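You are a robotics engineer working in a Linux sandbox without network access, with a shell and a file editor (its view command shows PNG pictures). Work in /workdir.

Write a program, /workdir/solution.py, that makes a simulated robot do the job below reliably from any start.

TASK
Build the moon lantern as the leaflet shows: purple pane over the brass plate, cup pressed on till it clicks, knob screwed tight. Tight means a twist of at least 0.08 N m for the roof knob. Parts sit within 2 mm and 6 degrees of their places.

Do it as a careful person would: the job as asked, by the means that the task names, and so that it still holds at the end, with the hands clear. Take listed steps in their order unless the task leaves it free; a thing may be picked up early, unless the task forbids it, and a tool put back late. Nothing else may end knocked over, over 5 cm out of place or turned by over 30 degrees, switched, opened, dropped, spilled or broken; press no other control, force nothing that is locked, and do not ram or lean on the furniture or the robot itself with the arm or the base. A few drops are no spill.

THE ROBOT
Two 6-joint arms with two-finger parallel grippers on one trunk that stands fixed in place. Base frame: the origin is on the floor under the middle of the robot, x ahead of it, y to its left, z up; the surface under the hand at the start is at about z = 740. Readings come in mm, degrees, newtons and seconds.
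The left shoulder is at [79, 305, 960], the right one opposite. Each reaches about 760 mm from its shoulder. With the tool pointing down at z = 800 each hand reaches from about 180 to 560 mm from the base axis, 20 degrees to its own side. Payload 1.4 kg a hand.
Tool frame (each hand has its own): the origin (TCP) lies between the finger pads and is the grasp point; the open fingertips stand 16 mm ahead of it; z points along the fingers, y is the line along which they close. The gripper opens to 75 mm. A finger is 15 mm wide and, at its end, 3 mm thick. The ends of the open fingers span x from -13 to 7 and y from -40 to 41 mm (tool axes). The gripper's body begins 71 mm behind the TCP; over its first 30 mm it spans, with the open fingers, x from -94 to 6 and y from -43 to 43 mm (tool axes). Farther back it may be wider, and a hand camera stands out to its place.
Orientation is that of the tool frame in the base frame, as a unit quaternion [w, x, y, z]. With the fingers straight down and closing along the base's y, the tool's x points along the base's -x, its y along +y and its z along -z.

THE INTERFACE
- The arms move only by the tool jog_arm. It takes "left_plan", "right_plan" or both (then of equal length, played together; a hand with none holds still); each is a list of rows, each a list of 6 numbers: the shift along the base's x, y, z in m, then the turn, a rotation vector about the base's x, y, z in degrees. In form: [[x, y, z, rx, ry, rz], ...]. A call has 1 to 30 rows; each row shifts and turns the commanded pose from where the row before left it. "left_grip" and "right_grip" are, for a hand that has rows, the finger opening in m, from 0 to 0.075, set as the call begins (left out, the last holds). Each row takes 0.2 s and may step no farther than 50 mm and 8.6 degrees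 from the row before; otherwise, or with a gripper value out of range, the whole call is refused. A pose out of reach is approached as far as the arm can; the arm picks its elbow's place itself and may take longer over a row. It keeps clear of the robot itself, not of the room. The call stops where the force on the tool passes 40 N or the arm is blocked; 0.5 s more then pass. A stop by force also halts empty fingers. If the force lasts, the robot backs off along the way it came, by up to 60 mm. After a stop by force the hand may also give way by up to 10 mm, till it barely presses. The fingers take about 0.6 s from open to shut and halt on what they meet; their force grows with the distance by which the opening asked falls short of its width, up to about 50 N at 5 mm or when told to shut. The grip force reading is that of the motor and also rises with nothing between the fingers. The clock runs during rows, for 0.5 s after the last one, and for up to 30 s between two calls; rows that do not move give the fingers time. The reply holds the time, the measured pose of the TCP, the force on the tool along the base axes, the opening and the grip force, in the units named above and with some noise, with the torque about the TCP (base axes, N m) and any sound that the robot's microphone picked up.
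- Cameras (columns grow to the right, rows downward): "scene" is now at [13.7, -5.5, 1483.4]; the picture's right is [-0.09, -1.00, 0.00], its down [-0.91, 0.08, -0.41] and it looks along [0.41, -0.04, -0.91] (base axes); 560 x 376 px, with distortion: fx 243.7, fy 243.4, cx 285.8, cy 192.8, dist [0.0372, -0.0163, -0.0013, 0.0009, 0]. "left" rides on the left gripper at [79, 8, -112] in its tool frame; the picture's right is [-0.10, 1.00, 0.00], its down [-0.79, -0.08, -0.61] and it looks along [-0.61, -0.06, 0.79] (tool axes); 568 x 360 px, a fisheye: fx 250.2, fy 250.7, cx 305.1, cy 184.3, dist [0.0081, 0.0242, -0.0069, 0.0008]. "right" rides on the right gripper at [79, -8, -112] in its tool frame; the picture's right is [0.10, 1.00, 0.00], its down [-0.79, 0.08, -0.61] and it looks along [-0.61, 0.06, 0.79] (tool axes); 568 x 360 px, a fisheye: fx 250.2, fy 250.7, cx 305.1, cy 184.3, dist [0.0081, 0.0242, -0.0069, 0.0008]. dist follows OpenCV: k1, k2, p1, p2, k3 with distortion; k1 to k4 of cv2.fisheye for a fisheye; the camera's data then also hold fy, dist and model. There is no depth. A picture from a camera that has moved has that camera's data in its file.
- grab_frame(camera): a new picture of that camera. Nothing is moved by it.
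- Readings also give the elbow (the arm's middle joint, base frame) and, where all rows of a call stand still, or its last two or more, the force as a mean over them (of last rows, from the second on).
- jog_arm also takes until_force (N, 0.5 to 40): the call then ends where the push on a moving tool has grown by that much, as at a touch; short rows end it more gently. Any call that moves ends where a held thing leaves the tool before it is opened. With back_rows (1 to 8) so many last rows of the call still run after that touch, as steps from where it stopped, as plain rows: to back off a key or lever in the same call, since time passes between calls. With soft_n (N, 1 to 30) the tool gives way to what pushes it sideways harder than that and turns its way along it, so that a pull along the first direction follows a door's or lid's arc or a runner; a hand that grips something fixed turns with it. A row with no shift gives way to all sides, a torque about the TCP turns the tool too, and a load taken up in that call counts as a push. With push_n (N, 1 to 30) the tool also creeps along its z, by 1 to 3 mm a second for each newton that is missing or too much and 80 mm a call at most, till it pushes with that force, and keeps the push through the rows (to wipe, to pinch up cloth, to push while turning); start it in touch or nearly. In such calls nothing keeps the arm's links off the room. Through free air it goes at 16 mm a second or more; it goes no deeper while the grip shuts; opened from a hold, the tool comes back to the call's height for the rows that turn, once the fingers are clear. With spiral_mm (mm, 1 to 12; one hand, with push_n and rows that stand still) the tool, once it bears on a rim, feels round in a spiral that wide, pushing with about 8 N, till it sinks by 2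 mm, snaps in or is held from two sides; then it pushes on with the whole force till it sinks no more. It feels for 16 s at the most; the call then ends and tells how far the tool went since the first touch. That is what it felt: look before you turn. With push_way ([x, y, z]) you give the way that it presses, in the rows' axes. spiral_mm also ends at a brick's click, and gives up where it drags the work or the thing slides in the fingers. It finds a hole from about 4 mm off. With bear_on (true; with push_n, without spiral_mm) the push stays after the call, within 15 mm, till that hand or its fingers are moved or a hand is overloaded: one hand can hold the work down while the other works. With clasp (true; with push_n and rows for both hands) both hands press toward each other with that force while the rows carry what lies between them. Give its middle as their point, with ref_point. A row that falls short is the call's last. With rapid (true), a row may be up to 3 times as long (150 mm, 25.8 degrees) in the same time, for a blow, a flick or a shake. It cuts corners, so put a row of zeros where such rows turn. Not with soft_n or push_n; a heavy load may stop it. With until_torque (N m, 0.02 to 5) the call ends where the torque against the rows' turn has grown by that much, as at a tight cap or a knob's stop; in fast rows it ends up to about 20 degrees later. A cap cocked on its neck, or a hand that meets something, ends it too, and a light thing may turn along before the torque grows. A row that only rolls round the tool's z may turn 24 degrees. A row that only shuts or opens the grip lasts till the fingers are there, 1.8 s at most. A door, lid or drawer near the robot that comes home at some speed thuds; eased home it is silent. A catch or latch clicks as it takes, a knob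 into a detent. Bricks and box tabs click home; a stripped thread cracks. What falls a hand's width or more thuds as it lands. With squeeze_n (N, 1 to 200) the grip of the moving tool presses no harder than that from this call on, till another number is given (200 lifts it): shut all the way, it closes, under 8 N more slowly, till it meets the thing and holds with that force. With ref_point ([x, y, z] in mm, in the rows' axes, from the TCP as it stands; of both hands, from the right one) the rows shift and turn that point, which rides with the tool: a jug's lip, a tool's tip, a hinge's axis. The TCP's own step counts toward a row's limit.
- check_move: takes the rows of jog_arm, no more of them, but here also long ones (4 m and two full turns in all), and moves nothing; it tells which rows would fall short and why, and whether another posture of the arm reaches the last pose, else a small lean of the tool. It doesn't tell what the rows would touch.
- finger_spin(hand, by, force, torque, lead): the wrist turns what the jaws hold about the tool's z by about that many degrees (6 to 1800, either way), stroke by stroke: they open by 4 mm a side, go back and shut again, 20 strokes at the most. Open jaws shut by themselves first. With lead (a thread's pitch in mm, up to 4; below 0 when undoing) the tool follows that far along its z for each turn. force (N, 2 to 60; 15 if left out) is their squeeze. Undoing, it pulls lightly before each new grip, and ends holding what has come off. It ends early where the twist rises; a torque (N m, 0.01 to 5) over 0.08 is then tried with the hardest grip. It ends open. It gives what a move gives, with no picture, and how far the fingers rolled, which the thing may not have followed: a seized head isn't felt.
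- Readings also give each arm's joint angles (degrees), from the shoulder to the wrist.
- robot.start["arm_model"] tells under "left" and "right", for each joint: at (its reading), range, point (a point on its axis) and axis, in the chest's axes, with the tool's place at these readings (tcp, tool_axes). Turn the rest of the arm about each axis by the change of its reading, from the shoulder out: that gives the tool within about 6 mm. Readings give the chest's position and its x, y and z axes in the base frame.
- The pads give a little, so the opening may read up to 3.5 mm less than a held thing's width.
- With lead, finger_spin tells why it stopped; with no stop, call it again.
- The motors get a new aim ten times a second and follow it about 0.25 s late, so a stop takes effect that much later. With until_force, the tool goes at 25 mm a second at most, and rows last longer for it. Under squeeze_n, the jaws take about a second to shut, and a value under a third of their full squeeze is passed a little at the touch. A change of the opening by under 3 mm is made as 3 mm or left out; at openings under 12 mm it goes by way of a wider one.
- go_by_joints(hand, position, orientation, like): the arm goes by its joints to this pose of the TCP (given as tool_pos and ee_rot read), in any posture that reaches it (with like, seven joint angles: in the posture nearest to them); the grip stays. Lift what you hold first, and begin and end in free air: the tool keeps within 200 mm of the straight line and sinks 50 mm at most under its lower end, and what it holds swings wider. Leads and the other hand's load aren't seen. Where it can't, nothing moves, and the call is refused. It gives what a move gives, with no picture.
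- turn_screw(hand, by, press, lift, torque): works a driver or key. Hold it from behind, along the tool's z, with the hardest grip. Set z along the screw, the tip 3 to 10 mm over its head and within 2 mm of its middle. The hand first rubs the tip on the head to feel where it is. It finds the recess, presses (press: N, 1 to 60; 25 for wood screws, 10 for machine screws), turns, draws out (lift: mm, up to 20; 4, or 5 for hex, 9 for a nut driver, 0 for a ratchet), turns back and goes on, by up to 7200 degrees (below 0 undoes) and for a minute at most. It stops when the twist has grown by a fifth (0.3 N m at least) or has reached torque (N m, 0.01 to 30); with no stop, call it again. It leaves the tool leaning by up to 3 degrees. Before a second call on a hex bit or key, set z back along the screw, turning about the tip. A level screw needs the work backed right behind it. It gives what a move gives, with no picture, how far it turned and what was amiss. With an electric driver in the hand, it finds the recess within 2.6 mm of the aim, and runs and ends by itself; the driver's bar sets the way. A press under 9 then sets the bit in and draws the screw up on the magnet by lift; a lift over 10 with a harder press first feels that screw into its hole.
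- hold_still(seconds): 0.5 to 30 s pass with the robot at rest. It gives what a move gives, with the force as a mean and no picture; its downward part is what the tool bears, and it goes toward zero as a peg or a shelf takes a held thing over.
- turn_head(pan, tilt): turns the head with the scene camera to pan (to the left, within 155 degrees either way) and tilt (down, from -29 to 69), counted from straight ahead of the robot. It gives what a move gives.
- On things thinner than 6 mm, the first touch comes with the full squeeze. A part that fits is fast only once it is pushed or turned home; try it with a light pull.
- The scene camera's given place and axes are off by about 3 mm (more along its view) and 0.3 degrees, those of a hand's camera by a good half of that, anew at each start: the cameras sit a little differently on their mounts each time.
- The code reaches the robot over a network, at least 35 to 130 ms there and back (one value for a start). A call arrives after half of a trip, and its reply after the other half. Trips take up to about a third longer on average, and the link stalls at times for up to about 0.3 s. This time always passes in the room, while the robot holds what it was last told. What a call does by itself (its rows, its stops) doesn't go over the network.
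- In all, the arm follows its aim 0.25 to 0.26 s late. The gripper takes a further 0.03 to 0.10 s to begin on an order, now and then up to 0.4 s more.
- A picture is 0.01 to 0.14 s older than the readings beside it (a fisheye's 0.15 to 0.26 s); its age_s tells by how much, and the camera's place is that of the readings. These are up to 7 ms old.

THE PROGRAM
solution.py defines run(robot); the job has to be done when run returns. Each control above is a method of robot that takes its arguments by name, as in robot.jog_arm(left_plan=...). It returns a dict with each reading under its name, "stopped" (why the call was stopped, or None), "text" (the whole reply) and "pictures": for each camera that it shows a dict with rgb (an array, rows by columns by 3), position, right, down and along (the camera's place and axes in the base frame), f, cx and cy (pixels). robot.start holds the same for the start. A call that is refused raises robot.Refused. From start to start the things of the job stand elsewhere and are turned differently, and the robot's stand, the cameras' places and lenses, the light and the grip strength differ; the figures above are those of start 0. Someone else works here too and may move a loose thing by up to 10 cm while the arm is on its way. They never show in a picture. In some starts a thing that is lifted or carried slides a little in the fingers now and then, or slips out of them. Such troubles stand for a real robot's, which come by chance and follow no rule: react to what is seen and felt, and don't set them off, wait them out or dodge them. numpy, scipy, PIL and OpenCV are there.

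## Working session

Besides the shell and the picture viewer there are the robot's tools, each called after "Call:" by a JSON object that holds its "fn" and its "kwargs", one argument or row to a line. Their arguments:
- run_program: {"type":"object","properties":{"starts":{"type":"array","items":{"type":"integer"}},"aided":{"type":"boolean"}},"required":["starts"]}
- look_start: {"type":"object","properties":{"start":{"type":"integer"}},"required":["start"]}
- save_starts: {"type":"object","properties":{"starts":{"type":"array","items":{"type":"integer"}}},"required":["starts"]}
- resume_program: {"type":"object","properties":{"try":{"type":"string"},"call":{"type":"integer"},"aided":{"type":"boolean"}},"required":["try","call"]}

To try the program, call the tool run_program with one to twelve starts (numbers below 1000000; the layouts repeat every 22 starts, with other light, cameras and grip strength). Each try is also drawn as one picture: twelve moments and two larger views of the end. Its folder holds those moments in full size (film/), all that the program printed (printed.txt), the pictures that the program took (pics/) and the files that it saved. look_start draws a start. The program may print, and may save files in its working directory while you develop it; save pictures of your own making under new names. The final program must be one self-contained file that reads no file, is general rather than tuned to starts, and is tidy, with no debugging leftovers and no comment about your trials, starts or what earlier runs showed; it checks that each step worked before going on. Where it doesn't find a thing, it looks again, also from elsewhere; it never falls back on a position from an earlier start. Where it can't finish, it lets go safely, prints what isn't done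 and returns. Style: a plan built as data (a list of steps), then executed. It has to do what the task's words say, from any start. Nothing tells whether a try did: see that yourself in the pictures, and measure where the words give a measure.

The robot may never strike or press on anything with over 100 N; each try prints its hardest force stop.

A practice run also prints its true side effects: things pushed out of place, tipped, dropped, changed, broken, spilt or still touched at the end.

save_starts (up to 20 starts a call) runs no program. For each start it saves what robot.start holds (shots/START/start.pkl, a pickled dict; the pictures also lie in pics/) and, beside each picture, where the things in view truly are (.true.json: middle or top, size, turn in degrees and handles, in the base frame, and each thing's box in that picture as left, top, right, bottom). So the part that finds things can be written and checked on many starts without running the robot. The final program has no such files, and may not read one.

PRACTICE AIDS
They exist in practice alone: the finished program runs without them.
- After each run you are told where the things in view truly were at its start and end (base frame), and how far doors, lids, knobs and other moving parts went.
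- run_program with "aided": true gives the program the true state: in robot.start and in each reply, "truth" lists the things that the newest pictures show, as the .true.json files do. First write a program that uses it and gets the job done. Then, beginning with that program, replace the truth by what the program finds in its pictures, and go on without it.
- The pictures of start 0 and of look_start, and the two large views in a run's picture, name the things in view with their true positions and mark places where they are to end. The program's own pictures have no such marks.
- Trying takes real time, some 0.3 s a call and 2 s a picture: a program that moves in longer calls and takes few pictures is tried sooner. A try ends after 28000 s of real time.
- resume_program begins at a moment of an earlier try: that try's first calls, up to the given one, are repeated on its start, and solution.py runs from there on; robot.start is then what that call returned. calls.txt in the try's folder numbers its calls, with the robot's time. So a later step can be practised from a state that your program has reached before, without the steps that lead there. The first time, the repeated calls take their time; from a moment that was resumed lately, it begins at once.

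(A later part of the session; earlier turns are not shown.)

```bash
cd /workdir && cat src/f_arm.py src/h_eyes.py
```

```text
# ---------------------------------------------------------------- driving an arm

class Trouble(Exception):
    """Something did not go as planned."""


STILL = np.radians([0.06, 0.1, 0.2, 0.2, 0.2, 0.3])  # smaller moves are left out, as a joint would jump past them
STROKE = np.radians([0.8, 1.3, 1.3, 1.3, 1.1, 1.1])  # after a move this long, a joint trails by its usual lag
STIFFNESS = np.array([90, 90, 90, 25, 10, 10]) * 1e3  # N mm per radian
SHOULDER = np.eye(6)[1]


class Arm:
    """Sends joint paths as rows, leading each joint by its friction, and keeps the readings."""

    def __init__(self, robot, hand):
        self.robot, self.hand, self.chain = robot, hand, Chain(robot.start, hand)
        self.belief, self.q, self.slack, self.friction = None, None, np.zeros(6), np.ones(6)
        self.read(robot.start)
        self.aim = self.q.copy()
        self.mount = inv(self.chain.tool(self.q)) @ Picture(hand, robot.start["pictures"][hand]).told

    def read(self, reply):
        q = self.chain.joints(reply[self.hand + "_joint angles"])
        rate = self.chain.jacobian(q)[:3]
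        miss = reply[self.hand + "_tool_pos"] - self.chain.tool(q)[:3, 3]
        q = q + rate.T @ np.linalg.solve(rate @ rate.T + 200 ** 2 * np.eye(3), miss)
        if self.belief:
            self.slack = np.clip(self.slack + (q - self.q) / np.radians(0.25), -1, 1)
            self.belief.arm_moved(self.hand, q - self.q)
        self.q, self.width, self.reply = q, reply[self.hand + "_width"], reply

    def lag(self, q):
        """How far friction, which grows with the weight that a joint bears, keeps it behind its command."""
        points, axes, tool = self.chain.links(q)
        shoulder, elbow, wrist = np.cross(axes[1], points[1:4] - [points[4], points[4], tool[:3, 3]])[:, 2]
        return self.friction * np.radians([0.45, max(shoulder / 250, 0.7), max(elbow / 240, 0.9),
                                           0.82 + max(wrist, 0) / 400, 0.87, 0.88])

    def send(self, aims, pace=1.0, rest=0, grip=None, **options):
        """Leads the command through the given postures. Gives the last reply."""
        path = [self.aim]
        for aim in aims:
            tools = self.chain.tool(np.linspace(path[-1], aim, 9))
            way = norm(np.diff(tools[:, :3, 3], axis=0), axis=1).max()
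            angle = np.degrees(norm(np.diff(tools[:, :3, :3], axis=0), axis=(1, 2)).max() / np.sqrt(2))
            path += list(np.linspace(path[-1], aim, 1 + max(1, int(np.ceil(8 * max(way / 45, angle / 8) / pace))))[1:])
        path += [path[-1]] * rest
        tools = self.chain.tool(np.array(path))
        rows = [[*(b[:3, 3] - a[:3, 3]) / 1000, *np.degrees(rotvec(b[:3, :3] @ a[:3, :3].T))] for a, b in zip(tools, tools[1:])]
        if grip is not None:
            options[self.hand + "_grip"] = grip / 1000
        for first in range(0, len(rows), 30):
            self.read(self.robot.jog_arm(**{self.hand + "_plan": rows[first:first + 30]}, **options))
            self.aim = path[min(first + 30, len(rows))]
            if self.reply["stopped"]:
                self.aim = self.q.copy()
                break
        return self.reply

    def follow(self, postures, free=True, **options):
        """Moves through true postures and then takes the lead off. In free air, it learns from what is left over."""
        belief, aims, stroke = self.belief, [], np.zeros(6)
        true, here, slack, lead = belief.posture(self.hand), self.q, self.slack, self.aim - self.q
        for goal in postures:
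            moving = np.abs(goal - true) > STILL
            sign = np.where(moving, np.sign(goal - true), slack)
            stroke = stroke * (sign == slack) + moving * np.abs(goal - true)
            true, slack = np.where(moving, goal, true), sign
            wanted = np.where(moving, self.lag(here) * slack, lead)
            if np.abs(wanted - lead).max() > 0.01:
                aims.append(here + 0.2 * lead + 0.8 * wanted)
            here = np.where(moving, belief.reading_for(self.hand, goal), here)
            lead = np.where(moving, self.lag(here) * slack, lead)
            aims.append(here + lead)
        reply = self.send(aims + [aims[-1]] * 2 + [here], **options)
        if reply["stopped"] or np.abs(self.q - here).max() > 0.09 and free:
            self.aim = self.q.copy()
            raise Trouble(f"the {self.hand} arm was held up ({reply['stopped']})")
        self.slack = np.where(stroke > STROKE / 2, slack, self.slack)
        if free:
            short = (here - self.q) * (stroke > STROKE / 2)
            SHORT.append((self.hand, options.get("pace"), short * slack, stroke, self.friction, here))  #D
            rate = 0.1 if options["pace"] < 0.3 else 0.02
            self.friction = np.clip(self.friction + rate * short * slack / self.lag(here), 0.6, 1.6)
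            self.aim = self.aim - np.where(np.abs(short) > 0.4 * self.lag(here), 0.6, 0.3) * short
        return reply

    def drag(self, postures):
        """Moves against a drag, which bends the wrist: what one step leaves undone is added to the next."""
        extra = np.zeros(6)
        for goal in postures + postures[-1:]:
            self.follow([goal + extra], False, pace=0.15)
            extra = np.clip(extra + 0.6 * (goal - self.belief.posture(self.hand)), -0.1, 0.1)

    def sink(self, angle, rows=6):
        """Lowers the hand by the shoulder alone, so that no other joint jumps."""
        start = np.maximum(self.aim, self.q + 1.1 * self.lag(self.q)) * SHOULDER + self.aim * (1 - SHOULDER)
        return self.send([(self.aim + start) / 2, *np.linspace(start, start + SHOULDER * angle, rows)], rest=1)

    def press(self, force, point, rows=4):
        """Bears down on a point with about this force; with none, takes the load off."""
        wrench = np.r_[-force * UP, np.cross(point - self.chain.tool(self.q)[:3, 3], -force * UP)]
        lead = self.chain.jacobian(self.q).T @ wrench / STIFFNESS
        aim = self.q + lead + np.clip(2 * lead, -self.lag(self.q), self.lag(self.q))
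        return self.send(np.linspace(self.aim, aim, rows + 1)[1:], rest=1)

    def grip(self, width, **options):
        return self.send([], rest=1, grip=width, **options)


# ---------------------------------------------------------------- looking

SLIPPED, PUSHED = spread(5, 0.5, 5, 2, 10, 2), spread(8, 8, 0, 0, 0, 5)


class Eyes:
    """Takes pictures and keeps the belief true to them."""

    def __init__(self, robot, belief):
        self.robot, self.belief = robot, belief
        self.tables, self.table, self.plate = {}, None, np.zeros(4)
        for post, place in zip(POSTS, RACK_OF_POSTS):
            belief.join(post, "post rack", place, PLAY["post"])
        for pane, place in zip(PANES, RACK_OF_PANES):
            belief.join(pane, "pane rack", place, PLAY["racked pane"])
        for hand in HANDS:
            self.sight(hand, robot.start).fit_jaws()

    def sight(self, camera, reply=None):
        picture = Picture(camera, (reply or self.robot.grab_frame(camera=camera))["pictures"][camera])
        if camera == "scene":
            self.belief.head = picture.told
        self.tables[camera] = picture.table_colour(self.belief.camera(camera)[0], self.tables.get(camera))
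        picture.classify(self.tables[camera])
        return Sight(self.belief, picture)

    def look(self, camera, within=1e4, skip=()):
        """Fits all that lies near a camera to a new picture. Gives the sight, with each seen thing's match.

        What matches badly may have slid in the fingers or been pushed, and is looked for more widely."""
        belief, sight = self.belief, self.sight(camera)
        eye = belief.camera(camera)[0][:3, 3]
        names = [n for n in belief.local if n not in ("leaflet", *skip) and norm(belief.pose(n)[:3, 3] - eye) < within]
        before = belief.copy()
        sight.matches = sight.fit(names)
        for root in sorted({belief.root(name) for name, match in sight.matches.items() if match < 0.6}):
            after, family = belief.copy(), [name for name in belief.family(root) if name in sight.matches]
            belief.restore(before)
            belief.loosen(root, SLIPPED if root in belief.holder else PUSHED)
            loosened, matches = belief.copy(), sight.fit(names)
            was, now = (np.mean([m.get(name, 0) for name in family] or [0]) for m in (sight.matches, matches))
            if now > max(was + 0.1, 0.66):
                note("     SHIFTED", root, was, now)  #D
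                before, sight.matches = loosened, matches
            else:
                belief.restore(after)
        if sight.matches.get("base", 0) > 0.6:
            self.find_plate(sight)
        return sight

    def map_table(self, sight):
        """The table's top, as the distance of each cell of the grid from its rim."""
        bare = (sight.from_above(0, 0)[0] > 0.5).astype(np.uint8)
        _, labels, sizes, _ = cv2.connectedComponentsWithStats(cv2.morphologyEx(bare, cv2.MORPH_OPEN, np.ones((3, 3))))
        cells = np.argwhere(labels == 1 + sizes[1:, -1].argmax())[:, ::-1]
        top = cv2.fillConvexPoly(np.zeros_like(bare), cv2.convexHull(cells.astype(np.int32)), 1)
        self.table = CELL * cv2.distanceTransform(np.pad(top, 1), cv2.DIST_L2, 5)[1:-1, 1:-1]

    def discover(self, sight, name, region):
        """Finds a thing in a region of the table. Tells whether it did."""
        belief, new = self.belief, name not in self.belief.local
        if not sight.find(name, region & (self.table > 0)):
            return False
        if name == "base":
            self.plate *= 0
            self.find_plate(sight)
        if name == "post rack" and new and belief.pose(name)[1, 0] > 0:
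            belief.put(name, belief.pose(name) @ turn(z=180), spread(2, 2, 0, 0, 0, 1))
            sight.fit(belief.family(name), guessed=True)
        return True

    def find_plate(self, sight):
        """Keeps the base's frame turned to the side on which the pictures so far have shown most brass."""
        base = self.belief.pose("base")
        self.plate += [sight.tint("brass", apply(base @ quarter, PLATE), ["base"])[0] for quarter in QUARTERS]
        side = int(self.plate.argmax())
        if side:
            self.belief.relabel("base", QUARTERS[side])
            self.plate = np.roll(self.plate, -side)
```

```bash
cd /workdir && cat src/g_plan.py
```

```text
# ---------------------------------------------------------------- room to move

FINGER_SKIN = [(side, shape.skin(8)) for side, shape in FINGERS]
PALM_SKIN, CAMERA_SKIN = PALM.skin(16), CAMERA.skin(16)
SKINS = {name: shape_of(name).skin(25 if name in FIXTURES else 10) for name in NAMES}
KNUCKLES = np.array([[-94, 0, -63], [100, 0, -100], [95, 0, -135]])  # the corners of a hand that a lean brings lowest
BULGES = np.array([[90, 0, -125, 1], [-20, 0, -190, 1], [-70, 0, -190, 1]])  # the camera and the wrist
FAR = 30.0
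LIFTS = np.radians([[0, -a, b, a - b - c, 0, 0] for a, b, c in
                    ((7, 0, 3), (14, 3, 5), (22, 8, 6), (32, 16, 6), (44, 28, 4), (20, 22, -10), (30, 5, 20))])
RISES = np.array([shift(z=60), shift(z=130), shift(40, 0, 170)])


class Room:
    """The room that an arm has among the things, with its fingers at some width and perhaps with a load."""

    def __init__(self, belief, hand, width, load=None, skip=(), extra=(), other=True):
        self.belief, self.hand, self.chain = belief, hand, belief.arms[hand].chain
        self.bodies = [(np.eye(4), STAND), *belief.bodies(skip), *extra]
        if other:
            self.bodies += belief.arm_bodies(HANDS[hand == "left"])
        self.backs = [inv(place) for place, _ in self.bodies]
        parts = [(skin + [0, side * width / 2, 0], 0) for side, skin in FINGER_SKIN]
        parts += [(PALM_SKIN, 4), (apply(belief.arms[hand].mount, CAMERA_SKIN), 4)] + ([(load, 0)] if load is not None else [])
        self.skin = np.vstack([points for points, _ in parts])
        self.margin = np.concatenate([np.full(len(points), margin) for points, margin in parts] + [np.full(12, 50)])

    def clearance(self, postures):
        joints, _, tools = self.belief.links(self.hand, postures)
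        links = [joints[:, k] + share * (joints[:, k + 1] - joints[:, k])
                 for k, count in ((2, 9), (3, 3)) for share in np.linspace(0, 1, count)]
        points = np.concatenate([self.skin @ tools[:, :3, :3].swapaxes(1, 2) + tools[:, None, :3, 3], np.stack(links, 1)], 1)
        least = np.minimum((points[..., 2] - self.margin).min(1) - TABLE, FAR)
        low, high = points.min(1) - FAR - 20, points.max(1) + FAR + 20
        for (place, shape), back in zip(self.bodies, self.backs):
            corners = apply(place, np.vstack(shape.corners))
            near = np.flatnonzero(((corners.min(0) < high) & (corners.max(0) > low)).all(1))
            if len(near):
                local = apply(back, points[near])
                rows, columns = np.nonzero((np.abs(local - shape.middle) - (shape.box[1] - shape.middle)).max(2) < FAR + self.margin)
                np.minimum.at(least, near[rows], shape.distance(local[rows, columns]) - self.margin[columns])
        return least

    def lifts(self, posture):
        """Ways up from a posture: none, by the shoulder, or straight up."""
        straight, room = self.chain.solve(RISES @ self.chain.tool(posture))
        return [[]] + [[via] for via in (*(posture + LIFTS), *straight[room > 3]) if self.chain.room(via) > 2]

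    def path(self, start, goal, want=22.0):
        """A short way by straight joint moves that keeps clear of everything, and by how much it misses that."""
        ends = self.clearance(np.array([start, goal]))
        tips = self.chain.tool(np.array([start, goal]))[:, :3, 3]
        known = {}

        def shortfall(a, b):
            key = a.tobytes() + b.tobytes()
            if key not in known:
                postures = np.linspace(a, b, 2 + int(np.abs(b - a) @ [18, 18, 14, 9, 7, 5]))
                gone = norm(self.chain.tool(postures)[:, None, :3, 3] - tips, axis=2)
                need = np.minimum(want, (ends - 2 + 0.15 * gone).min(1))
                known[key] = max(0, (need - self.clearance(postures)).max())
            return known[key]

        ways = [[start, *a, *b, goal] for a in self.lifts(start) for b in self.lifts(goal)]
        ways.sort(key=lambda way: norm(np.diff(way, axis=0) * [2, 2, 1.5, 1, 0.5, 0.3], axis=1).sum())
        best = (np.inf, None)
        for way in ways:
            miss = 0
            for a, b in sorted(zip(way, way[1:]), key=lambda leg: norm(leg[1] - leg[0])):
                miss = max(miss, shortfall(a, b))
                if miss >= best[0]:
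                    break
            best = min(best, (miss, way[1:]), key=lambda option: option[0])
            if best[0] == 0:
                break
        return best[1], best[0]


# ---------------------------------------------------------------- grasps

ROUND, SQUARE, LEANS = range(0, 360, 15), range(0, 360, 90), (-12, 0, 10, 20, 30, 40, 45, 50)
SIDEWAYS = [side * lean for side in (1, -1) for lean in (45, 53, 60, 75, 90, 105, 120, 135)]
LOOSE = 6.0  # a grasp that costs this much or more only serves to move a thing about


def grasps(points, turns, leans=LEANS, back=0.0):
    """Tool poses in a thing's frame, each with its cost, from points with theirs."""
    return [(point @ turn(z=a) @ turn(y=180 - lean) @ shift(z=-back), cost + ((lean - 12) / 25) ** 2 * (not back))
            for point, cost in points for a in turns for lean in leans]


def heights(*levels, step):
    return [(shift(z=z), abs(z - levels[0]) / step) for z in levels]


class Grip:
    """How a kind of thing is held: its width there, the fingers' room at each side, how far it is lifted out."""

    def __init__(self, width, gap, lift, options):
        self.width, self.gap, self.lift = width, gap, lift
        self.poses, self.costs = map(np.array, zip(*options))
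        self.firm = (self.costs < LOOSE) & (self.poses[:, 2, 2] < 0.1)


GRIPS = {
    "cup": Grip(44, 14, 15, grasps(heights(19, 22, step=10), ROUND)),
    "base": Grip(44, 14, 15, grasps(heights(DECK + 19, DECK + 22, step=10), ROUND)),
    "candle": Grip(36.5, 14, 15, grasps(heights(36, 44, step=10), ROUND)),
    "post": Grip(20, 9, 26, grasps(heights(58, 72, 88, step=30), SQUARE)),
    "pane": Grip(4, 11, 30, grasps(heights(82, 76, 88, step=20), (0, 180))),
    "crown": Grip(30, 11, 15, grasps([(quarter @ shift(y=-45) @ point, cost) for quarter in QUARTERS
                                      for point, cost in heights(18, 20, step=6)], (0, 180))),
    "roof": Grip(27.7, 12, 15, grasps(heights(52, 55, step=10), SQUARE)),
    "knob": Grip(28, 12, 15, grasps(heights(13, step=1), range(0, 360, 30), [0] + SIDEWAYS, 7)
                 + grasps([(shift(z=15) @ turn(x=a), LOOSE + abs(a) / 40) for a in (-80, -50, -25, 25, 50, 80)], (0, 180), SIDEWAYS, 7)),
}
HANDLES = {kind: Grip(GRIPS[kind].width, GRIPS[kind].gap, 0, grasps(heights(50, 65, step=30), turns))
           for kind, turns in (("post", SQUARE), ("pane", (0, 180)))}


def raised(poses, height):
    return poses + pose(np.zeros((3, 3)), height * UP) * [[1], [1], [1], [0]]


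def skin_of(belief, name):
    """Points all over a thing and its contents, in its own frame."""
    return np.vstack([apply(inv(belief.pose(name)) @ belief.pose(n), SKINS[n]) for n in belief.family(name)])


def backing(belief, name, grasp):
    """How far a tool has to draw back for its fingertips to be clear of the thing."""
    points = apply(inv(grasp), skin_of(belief, name))
    return float(26 - points[(points[:, 0] > -30) & (points[:, 0] < 16), 2].min())


def strain(belief, hand, *tools):
    """A cost for postures near the arm's limits, infinite beyond them."""
    total = 0
    for tool in tools:
        q, room = belief.solve(hand, tool)
        reach = np.hypot(tool[..., 0, 3] + 30, np.minimum(np.abs(tool[..., 1, 3]), 60))
        over_stand = ((tool[..., ::2, :] @ BULGES.T).swapaxes(-1, -2) - STAND.box[1, ::2]).max(-1).min(-1)
        total = np.maximum(total, np.where((room > 2) & (reach > 225) & (over_stand > 30), 6 / np.maximum(room, 2) + (q[..., 4] / 0.8) ** 2, np.inf))
    return total


def squeeze_cost(room, tools):
    """A cost for how little room a hand has in these poses and on its way out of them."""
    least = np.minimum(*[room.clearance(room.belief.solve(room.hand, tools @ shift(z=-back))[0]) for back in (0, 30)])
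    return np.where(least > 1.5, 3 / np.maximum(least, 1.5), np.inf)


def reach_costs(belief, grip, hand, places, rise, able=True):
    """For each place of a thing and each grasp: what it costs to hold it there, to raise it and to draw back."""
    if len(places) > 100:
        return np.vstack([reach_costs(belief, grip, hand, places[k:k + 100], rise, able) for k in range(0, len(places), 100)])
    axes = np.einsum("pi,gij->pgj", places[:, 2, :3], grip.poses[:, :3, :3])
    lowest = places[:, None, 2, 3] + places[:, 2, :3] @ grip.poses[:, :3, 3].T + (axes @ KNUCKLES.T).min(2)
    rows, columns = np.nonzero((np.abs(axes[..., 1]) < 0.2) & (axes[..., 2] < 0.1) & (lowest > TABLE + 6) & able)
    tools, costs = places[rows] @ grip.poses[columns], np.full(axes.shape[:2], np.inf)
    costs[rows, columns] = strain(belief, hand, tools, raised(tools, rise), tools @ shift(z=-42))
    return costs + (axes[..., 1] / 0.15) ** 2 + 2 * (1 + axes[..., 2]) ** 2


def pick_costs(belief, name, hand, grip=None, **scene):
    """The cost of each grasp of a thing where it is."""
    grip, place = grip or GRIPS[kind(name)], belief.pose(name)
    costs = grip.costs + reach_costs(belief, grip, hand, place[None], grip.lift)[0]
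    able = np.flatnonzero(np.isfinite(costs))
    if len(able):
        costs[able] += squeeze_cost(Room(belief, hand, grip.width + 2 * grip.gap, other=False, **scene), place @ grip.poses[able])
    return costs


def seat_costs(belief, name, hand, goals, able=True):
    """For each of a part's places in the lantern and each grasp: what it costs to set it in."""
    grip = GRIPS[kind(name)]
    return reach_costs(belief, grip, hand, goals, FITS[kind(name)].entry + 20, able & grip.firm)


Transfer = namedtuple("Transfer", "cost hand grasp goal", defaults=(np.inf, None, None, None))


def best_transfer(belief, name, goals, onward=None, extra=()):
    """The cheapest way to take a thing to one of the goals.

    The goals are its places in the lantern, or, where their onward costs are given, places on the table."""
    grip, options, best = GRIPS[kind(name)], [], Transfer()
    for hand in HANDS:
        costs = pick_costs(belief, name, hand)
        if onward is None:
            total = costs + seat_costs(belief, name, hand, goals, np.isfinite(costs))
        else:
            total = costs + reach_costs(belief, grip, hand, goals, 20, np.isfinite(costs)) + onward[:, None]
        for flat in np.argsort(total, axis=None)[:200]:
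            goal, grasp = np.unravel_index(flat, total.shape)
            options.append(Transfer(total[goal, grasp], hand, grip.poses[grasp], goal))
    for option in sorted(options, key=lambda option: option.cost):
        if option.cost + 0.6 >= best.cost:
            break
        goal = goals[option.goal]
        room = Room(belief, option.hand, grip.width + 12, skip=belief.family(name), extra=[(goal, shape_of(name)), *extra], other=False)
        cost = option.cost + squeeze_cost(room, goal @ option.grasp[None])[0]
        if cost < best.cost:
            best = option._replace(cost=cost)
    return best


ARCS = np.array([[g for g, _ in grasps(heights(13, step=1), range(720, 0, -10), [lean], 7)] for lean in (0, 15, 30)])


def best_arc(belief, place):
    """The cheapest way to turn the knob: a transfer whose grasp is the run of grasps that one stroke goes through."""
    best = Transfer()
    for hand in HANDS:
        for lean, able in enumerate(strain(belief, hand, place @ ARCS, place @ ARCS @ shift(z=-20)) < 1.7):
            ends = np.flatnonzero(np.diff(np.r_[0, able, 0])).reshape(-1, 2)
            for first, last in ends[ends[:, 1] - ends[:, 0] > 4]:
                cost = 30 / min(last - first, 22) + 1.5 * lean
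                if cost < best.cost:
                    best = Transfer(cost, hand, ARCS[lean, first:last][:22])
    return best


VIEWS = np.array([g for back in (80, 130) for g, _ in grasps(heights(0, step=1), ROUND, (0, 15, 30, 45), back)])


def viewpoints(belief, point, skip=()):
    """Hands and tool poses for a close and open view of a point: the best first, then ones well apart from it."""
    options, tools = [], shift(*point) @ VIEWS
    bodies = [(place, shape, 3) for place, shape in [(np.eye(4), STAND), *belief.bodies(skip)]]
    for hand in HANDS:
        costs = strain(belief, hand, tools) + norm(VIEWS[:, :3, 3], axis=1) / 60 + 3 * (1 + VIEWS[:, 2, 2])
        able = np.flatnonzero(np.isfinite(costs))
        if len(able):
            clear = Room(belief, hand, 75, other=False).clearance(belief.solve(hand, tools[able])[0])
            options += [(costs[k] + 30 / c, hand, tools[k]) for k, c in zip(able, clear) if c > 20]
    eyes = []
    for _, hand, tool in sorted(options, key=lambda option: option[0]):
        eye = (tool @ belief.arms[hand].mount)[:3, 3]
        if all(norm(eye - other) > 90 for other in eyes) and not hidden(eye, point[None], bodies)[0]:
            eyes.append(eye)
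            yield hand, tool


# ---------------------------------------------------------------- places on the table

def distance_map(bodies):
    """How far each cell of the grid is from the ground that the bodies cover."""
    free = np.ones(GRID[0].shape, np.uint8)
    for place, shape in bodies:
        cv2.fillConvexPoly(free, cv2.convexHull(cells_of(apply(place, np.vstack(shape.corners))).astype(np.int32)), 0)
    return CELL * cv2.distanceTransform(free, cv2.DIST_L2, 5)


def least_under(distances, places, name):
    """The least value of a map under a thing, for each of its places."""
    return value_at(distances, SKINS[name] @ places[:, :3, :3].swapaxes(1, 2) + places[:, None, :3, 3]).min(1)


def resting_places(belief, name, table, keep_out=(), count=50):
    """Poses in which a thing can be put down on free table, and a cost for how crowded each is."""
    radius = norm(np.vstack(shape_of(name).corners)[:, :2], axis=1).max() + 8 * (name == "knob")
    room = np.minimum(distance_map(belief.bodies(belief.family(name))), distance_map(keep_out) - 35) - radius
    spans = [np.hypot(GRID[0] - arm.chain.origin[0], GRID[1] - arm.chain.origin[1]) for arm in belief.arms.values()]
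    crowding = np.where((room > 8) & (table > radius), 25 / np.clip(room, 8, 60), np.inf)
    merit = crowding + np.abs(np.minimum(*spans) - 370) / 100 + np.maximum(*spans) / 400 + np.maximum(270 - GRID[0], 0) / 20
    places, costs = [], []
    for _ in range(count):
        cell = np.unravel_index(merit.argmin(), merit.shape)
        if np.isfinite(merit[cell]):
            for rest, _, _ in RESTS[name]:
                spot, centred = shift(GRID[0][cell], GRID[1][cell], TABLE), shift(*-apply(rest, shape_of(name).middle)[:2]) @ rest
                places += [spot @ turn(z=yaw) @ centred for yaw in range(0, 360, 30)]
                costs += [crowding[cell] + max(270 - GRID[0][cell], 0) / 30] * 12
            merit[np.hypot(GRID[0] - GRID[0][cell], GRID[1] - GRID[1][cell]) < 45] = np.inf
    return np.reshape(places, (-1, 4, 4)), np.array(costs)


def onward_costs(belief, name, places, crowding, home):
    """What it costs to get a thing home from each place, at once or by way of another; home has each grasp's cost there."""
    grip = GRIPS[kind(name)]
    there = np.hstack([reach_costs(belief, grip, hand, places, 20) + grip.costs for hand in HANDS]) + crowding[:, None]
    direct = (there + np.hstack(home)).min(1)
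    return crowding + np.minimum(direct, 4 + (there + (there + direct[:, None]).min(0)).min(1))


def places_of(name, base):
    """A part's places in a lantern whose base has this pose."""
    parent, offsets = SEATS[name]
    return (base if parent == "base" else places_of(parent, base)[0]) @ offsets


def free_seats(belief, name):
    """Which of a part's places no other part has taken."""
    parent, offsets = SEATS[name]
    taken = [belief.seat[n][0][:3, 3] for n in belief.children(parent) if kind(n) == kind(name) and n != name]
    return np.array([all(norm(offset[:3, 3] - other) > 10 for other in taken) for offset in offsets])


def fitting_costs(belief, names, sites):
    """For each of some like parts, each pose of the base and each place in it: the cost of the best hand and grasp.

    A grasp that is not to be had where the part is counts as dear, as the part or its rack can be moved first."""
    step = 1 + len(SEATS[names[0]][1]) // 8
    grip, goals, costs = GRIPS[kind(names[0])], sites[:, None] @ places_of(names[0], np.eye(4))[::step], []
    for hand in HANDS:
        nearer = (belief.pose(names[0])[1, 3] > 0) == (hand == "left")
        detour = 4 if names[0] in RESTS else 10 if nearer else np.inf
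        picks = np.array([np.minimum(pick_costs(belief, name, hand), grip.costs + detour) for name in names])
        seats = seat_costs(belief, names[0], hand, goals.reshape(-1, 4, 4), np.isfinite(picks).any(0))
        costs.append((picks[:, None] + seats).min(2).reshape(len(names), len(sites), -1))
    return np.where(free_seats(belief, names[0])[::step], np.minimum(*costs).clip(0, 100), 1000)


def building_costs(belief, names, sites):
    """What it costs to fit these parts, for each pose of the base."""
    total, posts = np.zeros(len(sites)), [name for name in names if name in POSTS]
    for name in set(names) - set(posts):
        total += fitting_costs(belief, [name], sites)[0].min(1)
    if posts:
        total += [costs[linear_sum_assignment(costs)].sum() for costs in fitting_costs(belief, posts, sites).swapaxes(0, 1)]
    return total


def clearing_costs(belief, name, places, table):
    """What it costs to stand a thing in each place: fixtures and the table's rim forbid, loose parts have to go first."""
    rim = least_under(table, places, name)
    costs = np.where(rim > 0, 10 / rim.clip(4, 40), np.inf)
    for other in set(belief.local) - set(belief.parent) - {name}:
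        gap = least_under(distance_map([(belief.pose(other), shape_of(other))]), places, name)
        fixed = other in FIXTURES or other == "base"
        costs += np.where(gap > 10, 40 / gap.clip(4, 80), np.inf) if fixed else np.interp(gap, [15, 60], [3, 0])
    return costs


def lantern_sites(belief, table, parts):
    """The better poses for the base, its present one first, with what each costs to clear and to build on."""
    here, yaws = belief.pose("base"), range(-45, 45, 15)
    spots = [shift(x, y, TABLE) for x in range(300, 480, 15) for y in range(-150, 151, 20)]
    sites = np.array([here] + [spot @ turn(z=yaw_of(here) + yaw) for spot in spots for yaw in yaws])
    costs = clearing_costs(belief, "base", sites, table) + np.abs(sites[:, 1, 3]) / 100
    costs[0] = min(costs[0], 10) - 3
    costs += np.repeat([best_arc(belief, places_of("knob", spot)[0]).cost for spot in [here] + spots], [1] + [len(yaws)] * len(spots))
    chosen = np.r_[0, 1 + np.argsort(costs[1:])[:200]]
    return sites[chosen], costs[chosen] + building_costs(belief, parts, sites[chosen])


NUDGES = [(shift(size * np.cos(a), size * np.sin(a)), turn(z=yaw), size / 40 + abs(yaw) / 25) for yaw in (0, -12, 12, -23, 23)
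          for size, a in [(0, 0)] + [(size, a) for size in (20, 38) for a in np.radians([90, 135, 180, 225, 270])]]


def best_nudge(belief, name, rack, home, table):
    """Where, not far from its home, a rack is best slid to for a thing to come within reach, and the gain."""
    saved, base = belief.copy(), belief.pose("base")[None]
    places = np.array([belief.pose(rack)] + [move @ home @ spin for move, spin, _ in NUDGES])
    costs = clearing_costs(belief, rack, places, table) + np.array([0] + [1 + cost for _, _, cost in NUDGES])
    costs[0] = min(costs[0], 10)
    for k in np.flatnonzero(np.isfinite(costs)):
        belief.put(rack, places[k], np.zeros(6))
        if name in belief.children(rack):
            costs[k] += building_costs(belief, belief.children(rack), base)[0]
        else:
            costs[k] += 2 * min(20, *[pick_costs(belief, name, hand).min() for hand in HANDS])
    belief.restore(saved)
    return places[costs.argmin()], costs[0] - costs.min()


def best_handle(belief, rack, place):
    """The best way to slide a rack to a place by a part that stands in it; the transfer's goal is that part."""
    best = Transfer()
    for name in belief.children(rack):
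        grip, seat = HANDLES[kind(name)], belief.seat[name][0]
        for hand in HANDS:
            costs = pick_costs(belief, name, hand, grip) + reach_costs(belief, grip, hand, (place @ seat)[None], 0)[0]
            if costs.min() + norm(seat[:2, 3]) / 40 < best.cost:
                best = Transfer(costs.min() + norm(seat[:2, 3]) / 40, hand, grip.poses[costs.argmin()], name)
    return best
```

```bash
cd /workdir && cat src/i_skills.py
```

```text
# ---------------------------------------------------------------- handling things

PARKED = {hand: shift(130, side * 560, 1000) @ turn(z=side * 70) @ turn(y=170) for hand, side in zip(HANDS, (1, -1))}
SWAYS = np.radians([[a, b, c] for a in (-1.5, 0, 1.5) for b in (-2.5, -1.2, 0, 1.2, 2.5) for c in (-2, -1, 0, 1, 2)])
HOVER = 5.0


class Hands:
    """Moves, picks and puts, with a look before and after each."""

    def __init__(self, robot):
        self.robot, self.arms = robot, {hand: Arm(robot, hand) for hand in HANDS}
        self.belief = Belief(self.arms)
        self.eyes = Eyes(robot, self.belief)
        for arm in self.arms.values():
            arm.belief = self.belief

    def held(self, hand):
        return next((self.belief.root(name) for name, holder in self.belief.holder.items() if holder == hand), None)

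    def posture(self, hand, tool):
        posture, room = self.belief.solve(hand, tool)
        if room < 0:
            raise Trouble(f"the {hand} hand cannot reach {tool[:3, 3].round()}")
        return posture

    def park(self, hand):
        if norm(self.belief.tool(hand)[:3, 3] - PARKED[hand][:3, 3]) > 60:
            self.travel(hand, PARKED[hand], alone=False)

    def travel(self, hand, tool, grip=None, alone=True, want=22.0):
        """Goes round whatever is in the way, after the other arm has made room."""
        belief, name = self.belief, self.held(hand)
        if alone:
            self.park(HANDS[hand == "left"])
        load = apply(inv(belief.tool(hand)) @ belief.pose(name), skin_of(belief, name)) if name else None
        room = Room(belief, hand, max(self.arms[hand].width, grip or 0), load, belief.family(name) if name else ())
        way, miss = room.path(belief.posture(hand), self.posture(hand, tool), want)
        note("travel", hand, tool[:3, 3].round(), len(way), round(miss, 1))  #D
        if miss > want / 2:
            raise Trouble(f"the {hand} hand has no free way to {tool[:3, 3].round()}")
        self.arms[hand].follow(way, pace=0.7 if name else 0.9, grip=grip)
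        if name:
            self.carried(name)

    def carried(self, name):
        """A thing may slide in the fingers on its way, or out of them."""
        if not self.holds(name, self.belief.holder[name]):
            raise Trouble(f"the {name} has slipped out")
        self.belief.loosen(name, spread(1, 0, 1, 0.3, 2, 0.3))

    def line(self, hand, tool, step=35.0):
        """Postures along the straight way to a tool pose."""
        now = self.belief.tool(hand)
        way, turning = tool[:3, 3] - now[:3, 3], rotvec(tool[:3, :3] @ now[:3, :3].T)
        shares = np.linspace(0, 1, 2 + int(np.hypot(norm(way), 120 * norm(turning)) / step))[1:]
        return [self.posture(hand, pose(rot(k * turning) @ now[:3, :3], now[:3, 3] + k * way)) for k in shares]

    def glide(self, hand, tool, pace=0.25, free=True):
        self.arms[hand].follow(self.line(hand, tool), free, pace=pace)

    def come_in(self, hand, goal, point, way, run=14.0):
        """Comes to a posture along a way, after a run-up that lets every joint arrive sliding, from a known side."""
        chain = self.arms[hand].chain
        tool, outward = self.belief.links(hand, goal)[2], unit((point - chain.origin) * [1, 1, 0])
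        turns = SWAYS @ np.array([outward, np.cross(UP, outward), UP])
        steps = np.linalg.solve(chain.jacobian(goal), np.c_[run * way + np.cross(turns, tool[:3, 3] - point), turns].T).T
        strokes = np.where([0, 1, 0, 0, 0, 0], steps, np.abs(steps)) / STROKE
        step = steps[(strokes.clip(-1, 1).sum(1) - 8 * norm(turns, axis=1) - 3 * np.abs(steps).max(1)).argmax()]
        self.arms[hand].follow([goal - step * min(1, 0.12 / np.abs(step).max()), goal], pace=0.14)

    def look(self, hand, *names):
        """A close look. The named things have to be where they are thought to be."""
        sight = self.eyes.look(hand, 420)
        for name in names:
            if sight.matches.get(name, 1) < 0.42:
                raise Trouble(f"the {name} is not where it was")
        return sight

    def reach(self, name, hand, grasp):
        """Brings the open fingers round a thing."""
        belief, grip = self.belief, GRIPS[kind(name)]

        def at(back):
            return belief.pose(name) @ grasp @ shift(z=-back)

        def off(back):
            return (inv(at(back)) @ belief.tool(hand))[:3, 3]

        back = backing(belief, name, grasp)
        self.travel(hand, at(back + 10), grip=grip.width + 2 * grip.gap)
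        self.look(hand, name)
        note("pick", name, off(back + 10))  #D
        if norm(off(back)[:2]) > 4:
            self.glide(hand, at(back - 4))
            self.look(hand, name)
        self.glide(hand, at(12))
        self.look(hand, name)
        for _ in range(4):
            self.come_in(hand, self.posture(hand, at(0)), at(0)[:3, 3], at(0)[:3, 2], 12)
            note("  at", off(0))  #D
            if norm(off(0)) < 2.2:
                break
        self.look(hand, name)

    def holds(self, name, hand):
        """Whether the fingers stand as far apart as the thing is wide."""
        return -3 < self.arms[hand].width + 1 - GRIPS[kind(name)].width < (11 if name == "knob" else 3)

    def close_on(self, name, hand):
        self.arms[hand].grip(0, squeeze_n=200)
        note("  width", self.arms[hand].width)  #D
        if not self.holds(name, hand):
            raise Trouble(f"the fingers missed the {name}")

    def open_from(self, name, hand):
        arm = self.arms[hand]
        arm.press(0, self.belief.tool(hand)[:3, 3], 2)
        arm.grip(max(arm.width + 1, GRIPS[kind(name)].width) + 12)

    def draw_back(self, name, hand):
        tool = self.belief.tool(hand)
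        self.glide(hand, tool @ shift(z=-backing(self.belief, name, inv(self.belief.pose(name)) @ tool)))

    def pick(self, name, hand, grasp):
        belief = self.belief
        self.reach(name, hand, grasp)
        self.close_on(name, hand)
        belief.take(name, hand, grasp)
        self.glide(hand, shift(z=GRIPS[kind(name)].lift) @ belief.tool(hand))
        self.carried(name)
        self.look(hand, name)

    def slide(self, rack, place):
        """Draws a rack over the table by a part that stands in it."""
        belief = self.belief
        _, hand, grasp, name = best_handle(belief, rack, place)
        if not hand:
            raise Trouble(f"the {rack} cannot be moved")
        self.reach(name, hand, grasp)
        self.close_on(name, hand)
        before = inv(belief.tool(hand)) @ belief.pose(rack)
        self.arms[hand].drag(self.line(hand, shift(z=-2) @ place @ inv(before), 8))
        self.open_from(name, hand)
        after = belief.tool(hand) @ before @ belief.seat[name][0]
        belief.put(rack, shift(*after[:2, 3], TABLE) @ turn(z=yaw_of(after)) @ shift(z=belief.seat[name][0][2, 3])
                   @ inv(belief.seat[name][0]), spread(4, 4, 0, 0, 0, 3))
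        self.look(hand)
        self.draw_back(name, hand)
        self.look(hand, rack)
        note("  slid", untwist(inv(place) @ belief.pose(rack)) * [1, 1, 1, 57, 57, 57])  #D

    def tool_for(self, name, place):
        """The tool pose that brings a held thing into a place."""
        return place @ inv(self.belief.pose(name)) @ self.belief.tool(self.belief.holder[name])

    def crossing(self, hand, place, fit, mouth):
        """How far off the tips of a held thing would meet the mouth's level if only the shoulder moved; their heights."""
        points, axes, _ = self.belief.links(hand, self.belief.posture(hand))
        way = np.cross(axes[1], mouth[:3, 3] - points[1]) @ mouth[:3, :3]
        tips = apply(inv(mouth) @ place, fit.tips)
        return (tips - tips[:, 2:] * way / way[2])[:, :2] - fit.targets, tips[:, 2]

    def poised(self, hand, fit, mouth):
        """The pose just over a mouth from which the shoulder alone brings each tip into its place."""
        place = mouth @ turn(y=fit.tilt)
        place = shift(z=HOVER - self.crossing(hand, place, fit, mouth)[1].min()) @ place
        off = self.crossing(hand, place, fit, mouth)[0]
        if fit.tilt:
            place = mouth @ turn(z=-np.degrees(np.diff(off[:, 1])[0] / np.diff(fit.targets[:, 0])[0])) @ inv(mouth) @ place
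        return mouth @ shift(*-self.crossing(hand, place, fit, mouth)[0].mean(0)) @ inv(mouth) @ place

    def line_up(self, name, fit, mouth, tries=12):
        """Brings a held thing over the mouth of its place, again and again until it is seen to be true to it."""
        belief, hand = self.belief, self.belief.holder[name]

        def true(attempt):
            off, heights = self.crossing(hand, belief.pose(name), fit, mouth())
            note("    line", off, heights)  #D
            return norm(off / fit.within, axis=1).max() < 1 + attempt / tries and heights.min() > 0.5

        for attempt in range(tries):
            place = self.poised(hand, fit, mouth())
            self.come_in(hand, self.posture(hand, self.tool_for(name, place)), mouth()[:3, 3], -UP)
            if true(attempt) or attempt == 0:
                self.look(hand)
                if true(attempt):
                    return

    def dip(self, name, fit, mouth):
        """Lowers a lined-up thing, tip after tip. Tells whether all went in."""
        belief, hand = self.belief, self.belief.holder[name]
        arm, reach = self.arms[hand], norm((mouth[:3, 3] - self.arms[hand].chain.origin)[:2])
        for tip in ([np.min, np.max] if fit.tilt else [np.max]):
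            heights = [tip(self.crossing(hand, belief.pose(name), fit, mouth)[1])]
            while heights[-1] > -3:
                if len(heights) > 5 or len(heights) > 2 and heights[-2] - heights[-1] < 0.5:
                    return False
                arm.sink((max(heights[-1], 0) + 3) / reach)
                heights.append(tip(self.crossing(hand, belief.pose(name), fit, mouth)[1]))
                note("     dip", *self.crossing(hand, belief.pose(name), fit, mouth))  #D
        return True

    def push_home(self, name, fit, place):
        """Takes a thing that has entered its place all the way down. Tells whether it got there."""
        belief, hand = self.belief, self.belief.holder[name]
        arm = self.arms[hand]

        def height():
            return (inv(place) @ belief.pose(name))[2, 3]

        for level in np.linspace(fit.entry - 12, 3, 3) if fit.entry > 20 else ():
            self.glide(hand, self.tool_for(name, shift(z=level) @ place), free=False, pace=0.15)
            note("   down", untwist(inv(place) @ belief.pose(name)) * [1, 1, 1, 57, 57, 57], truths(arm.reply, place))  #D
        for force in fit.forces:
            clicked = "snap" in arm.press(force, place[:3, 3])["text"]
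            note("   press", force, untwist(inv(place) @ belief.pose(name)) * [1, 1, 1, 57, 57, 57], truths(arm.reply, place))  #D
            if clicked or name != "cup" and height() < 0.7:
                return True
        return name != "cup" and height() < 2.5

    def jolted(self, name, parent):
        """After a touch the arm, the held thing and the work may all have given way a little."""
        self.belief.arm_touched(self.belief.holder[name])
        self.belief.loosen(name, spread(0.3, 0, 0.3, 0.2, 0.5, 0.2))
        self.belief.loosen(self.belief.root(parent), spread(0.8, 0.8, 0, 0, 0, 0.5))

    def insert(self, name, parent, offset):
        """Carries a held thing to its place in another one and sets it in."""
        belief, hand = self.belief, self.belief.holder[name]
        arm, aside = self.arms[hand], np.zeros(2)

        def place():
            return belief.pose(parent) @ offset

        def mouth():
            return place() @ shift(*aside, fit.entry + fit.tips[0, 2])

        def hover():
            return self.tool_for(name, shift(z=14) @ self.poised(hand, fit, mouth()))

        fit = FITS[kind(name)].towards(apply(inv(place()), arm.chain.origin))
        self.travel(hand, hover())
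        self.look(hand, name, belief.root(parent))
        for attempt in range(12):
            self.line_up(name, fit, mouth)
            if self.dip(name, fit, mouth()) and self.push_home(name, fit, place()):
                break
            note("   BLOCKED")  #D
            self.glide(hand, hover(), free=False)
            self.jolted(name, parent)
            aside = fit.within * 0.5 * np.sqrt(attempt) * [np.sin(2.4 * attempt), np.cos(2.4 * attempt)]
        else:
            raise Trouble(f"the {name} does not go in")
        self.let_go(name, parent, offset)
        note("   after", truths(arm.reply, place()))  #D

    def put_down(self, name, place):
        """Carries a held thing to a place on the table."""
        belief, hand = self.belief, self.belief.holder[name]
        arm, middle = self.arms[hand], apply(place, shape_of(name).middle)

        def height():
            return apply(belief.pose(name), SKINS[name])[:, 2].min() - TABLE

        self.travel(hand, self.tool_for(name, shift(z=18) @ place))
        self.look(hand, name)
        self.come_in(hand, self.posture(hand, self.tool_for(name, shift(z=4) @ place)), middle, -UP)
        for _ in range(4):
            before = height()
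            arm.sink((max(before, 0) + 3) / norm((middle - arm.chain.origin)[:2]))
            note("   sink", before, height())  #D
            if height() < 2.5 and before - height() < 1:
                break
        middle_now = apply(belief.pose(name), shape_of(name).middle)
        self.let_go(name, offset=shift(*(middle_now - middle)[:2]) @ place)

    def let_go(self, name, parent=None, offset=None):
        belief, hand = self.belief, self.belief.holder[name]
        self.open_from(name, hand)
        if parent:
            belief.join(name, parent, offset, PLAY[kind(name)])
            belief.loosen(belief.root(name), spread(1.5, 1.5, 0, 0, 0, 1))
        else:
            belief.set_down(name, offset)
        self.draw_back(name, hand)
        self.look(hand, name)

    def stroke(self, name, hand, arc):
        """Takes a new grip on the knob and turns it through a run of grasps. Tells whether it resisted."""
        belief, arm = self.belief, self.arms[hand]
        yaw = yaw_of(belief.pose("roof"))
        self.close_on(name, hand)
        try:
            reply = arm.follow(belief.solve(hand, shift(z=-1) @ arc[1:])[0], False, pace=0.6 if len(arc) > 6 else 0.2, until_torque=0.12)
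        except Trouble:
            reply = arm.reply
        self.open_from(name, hand)
        belief.loosen("base", spread(1.5, 1.5, 0, 0, 0, 8))
        self.look(hand, name)
        twisted, followed = reply[hand + "_ft_torque"][2], wrap(yaw - yaw_of(belief.pose("roof")))
        note("  stroke", len(arc), twisted, followed, reply["stopped"], truths(reply, belief.pose(name), 20))  #D
        return bool(reply["stopped"]) or twisted > 0.17 or followed > 2.5
```

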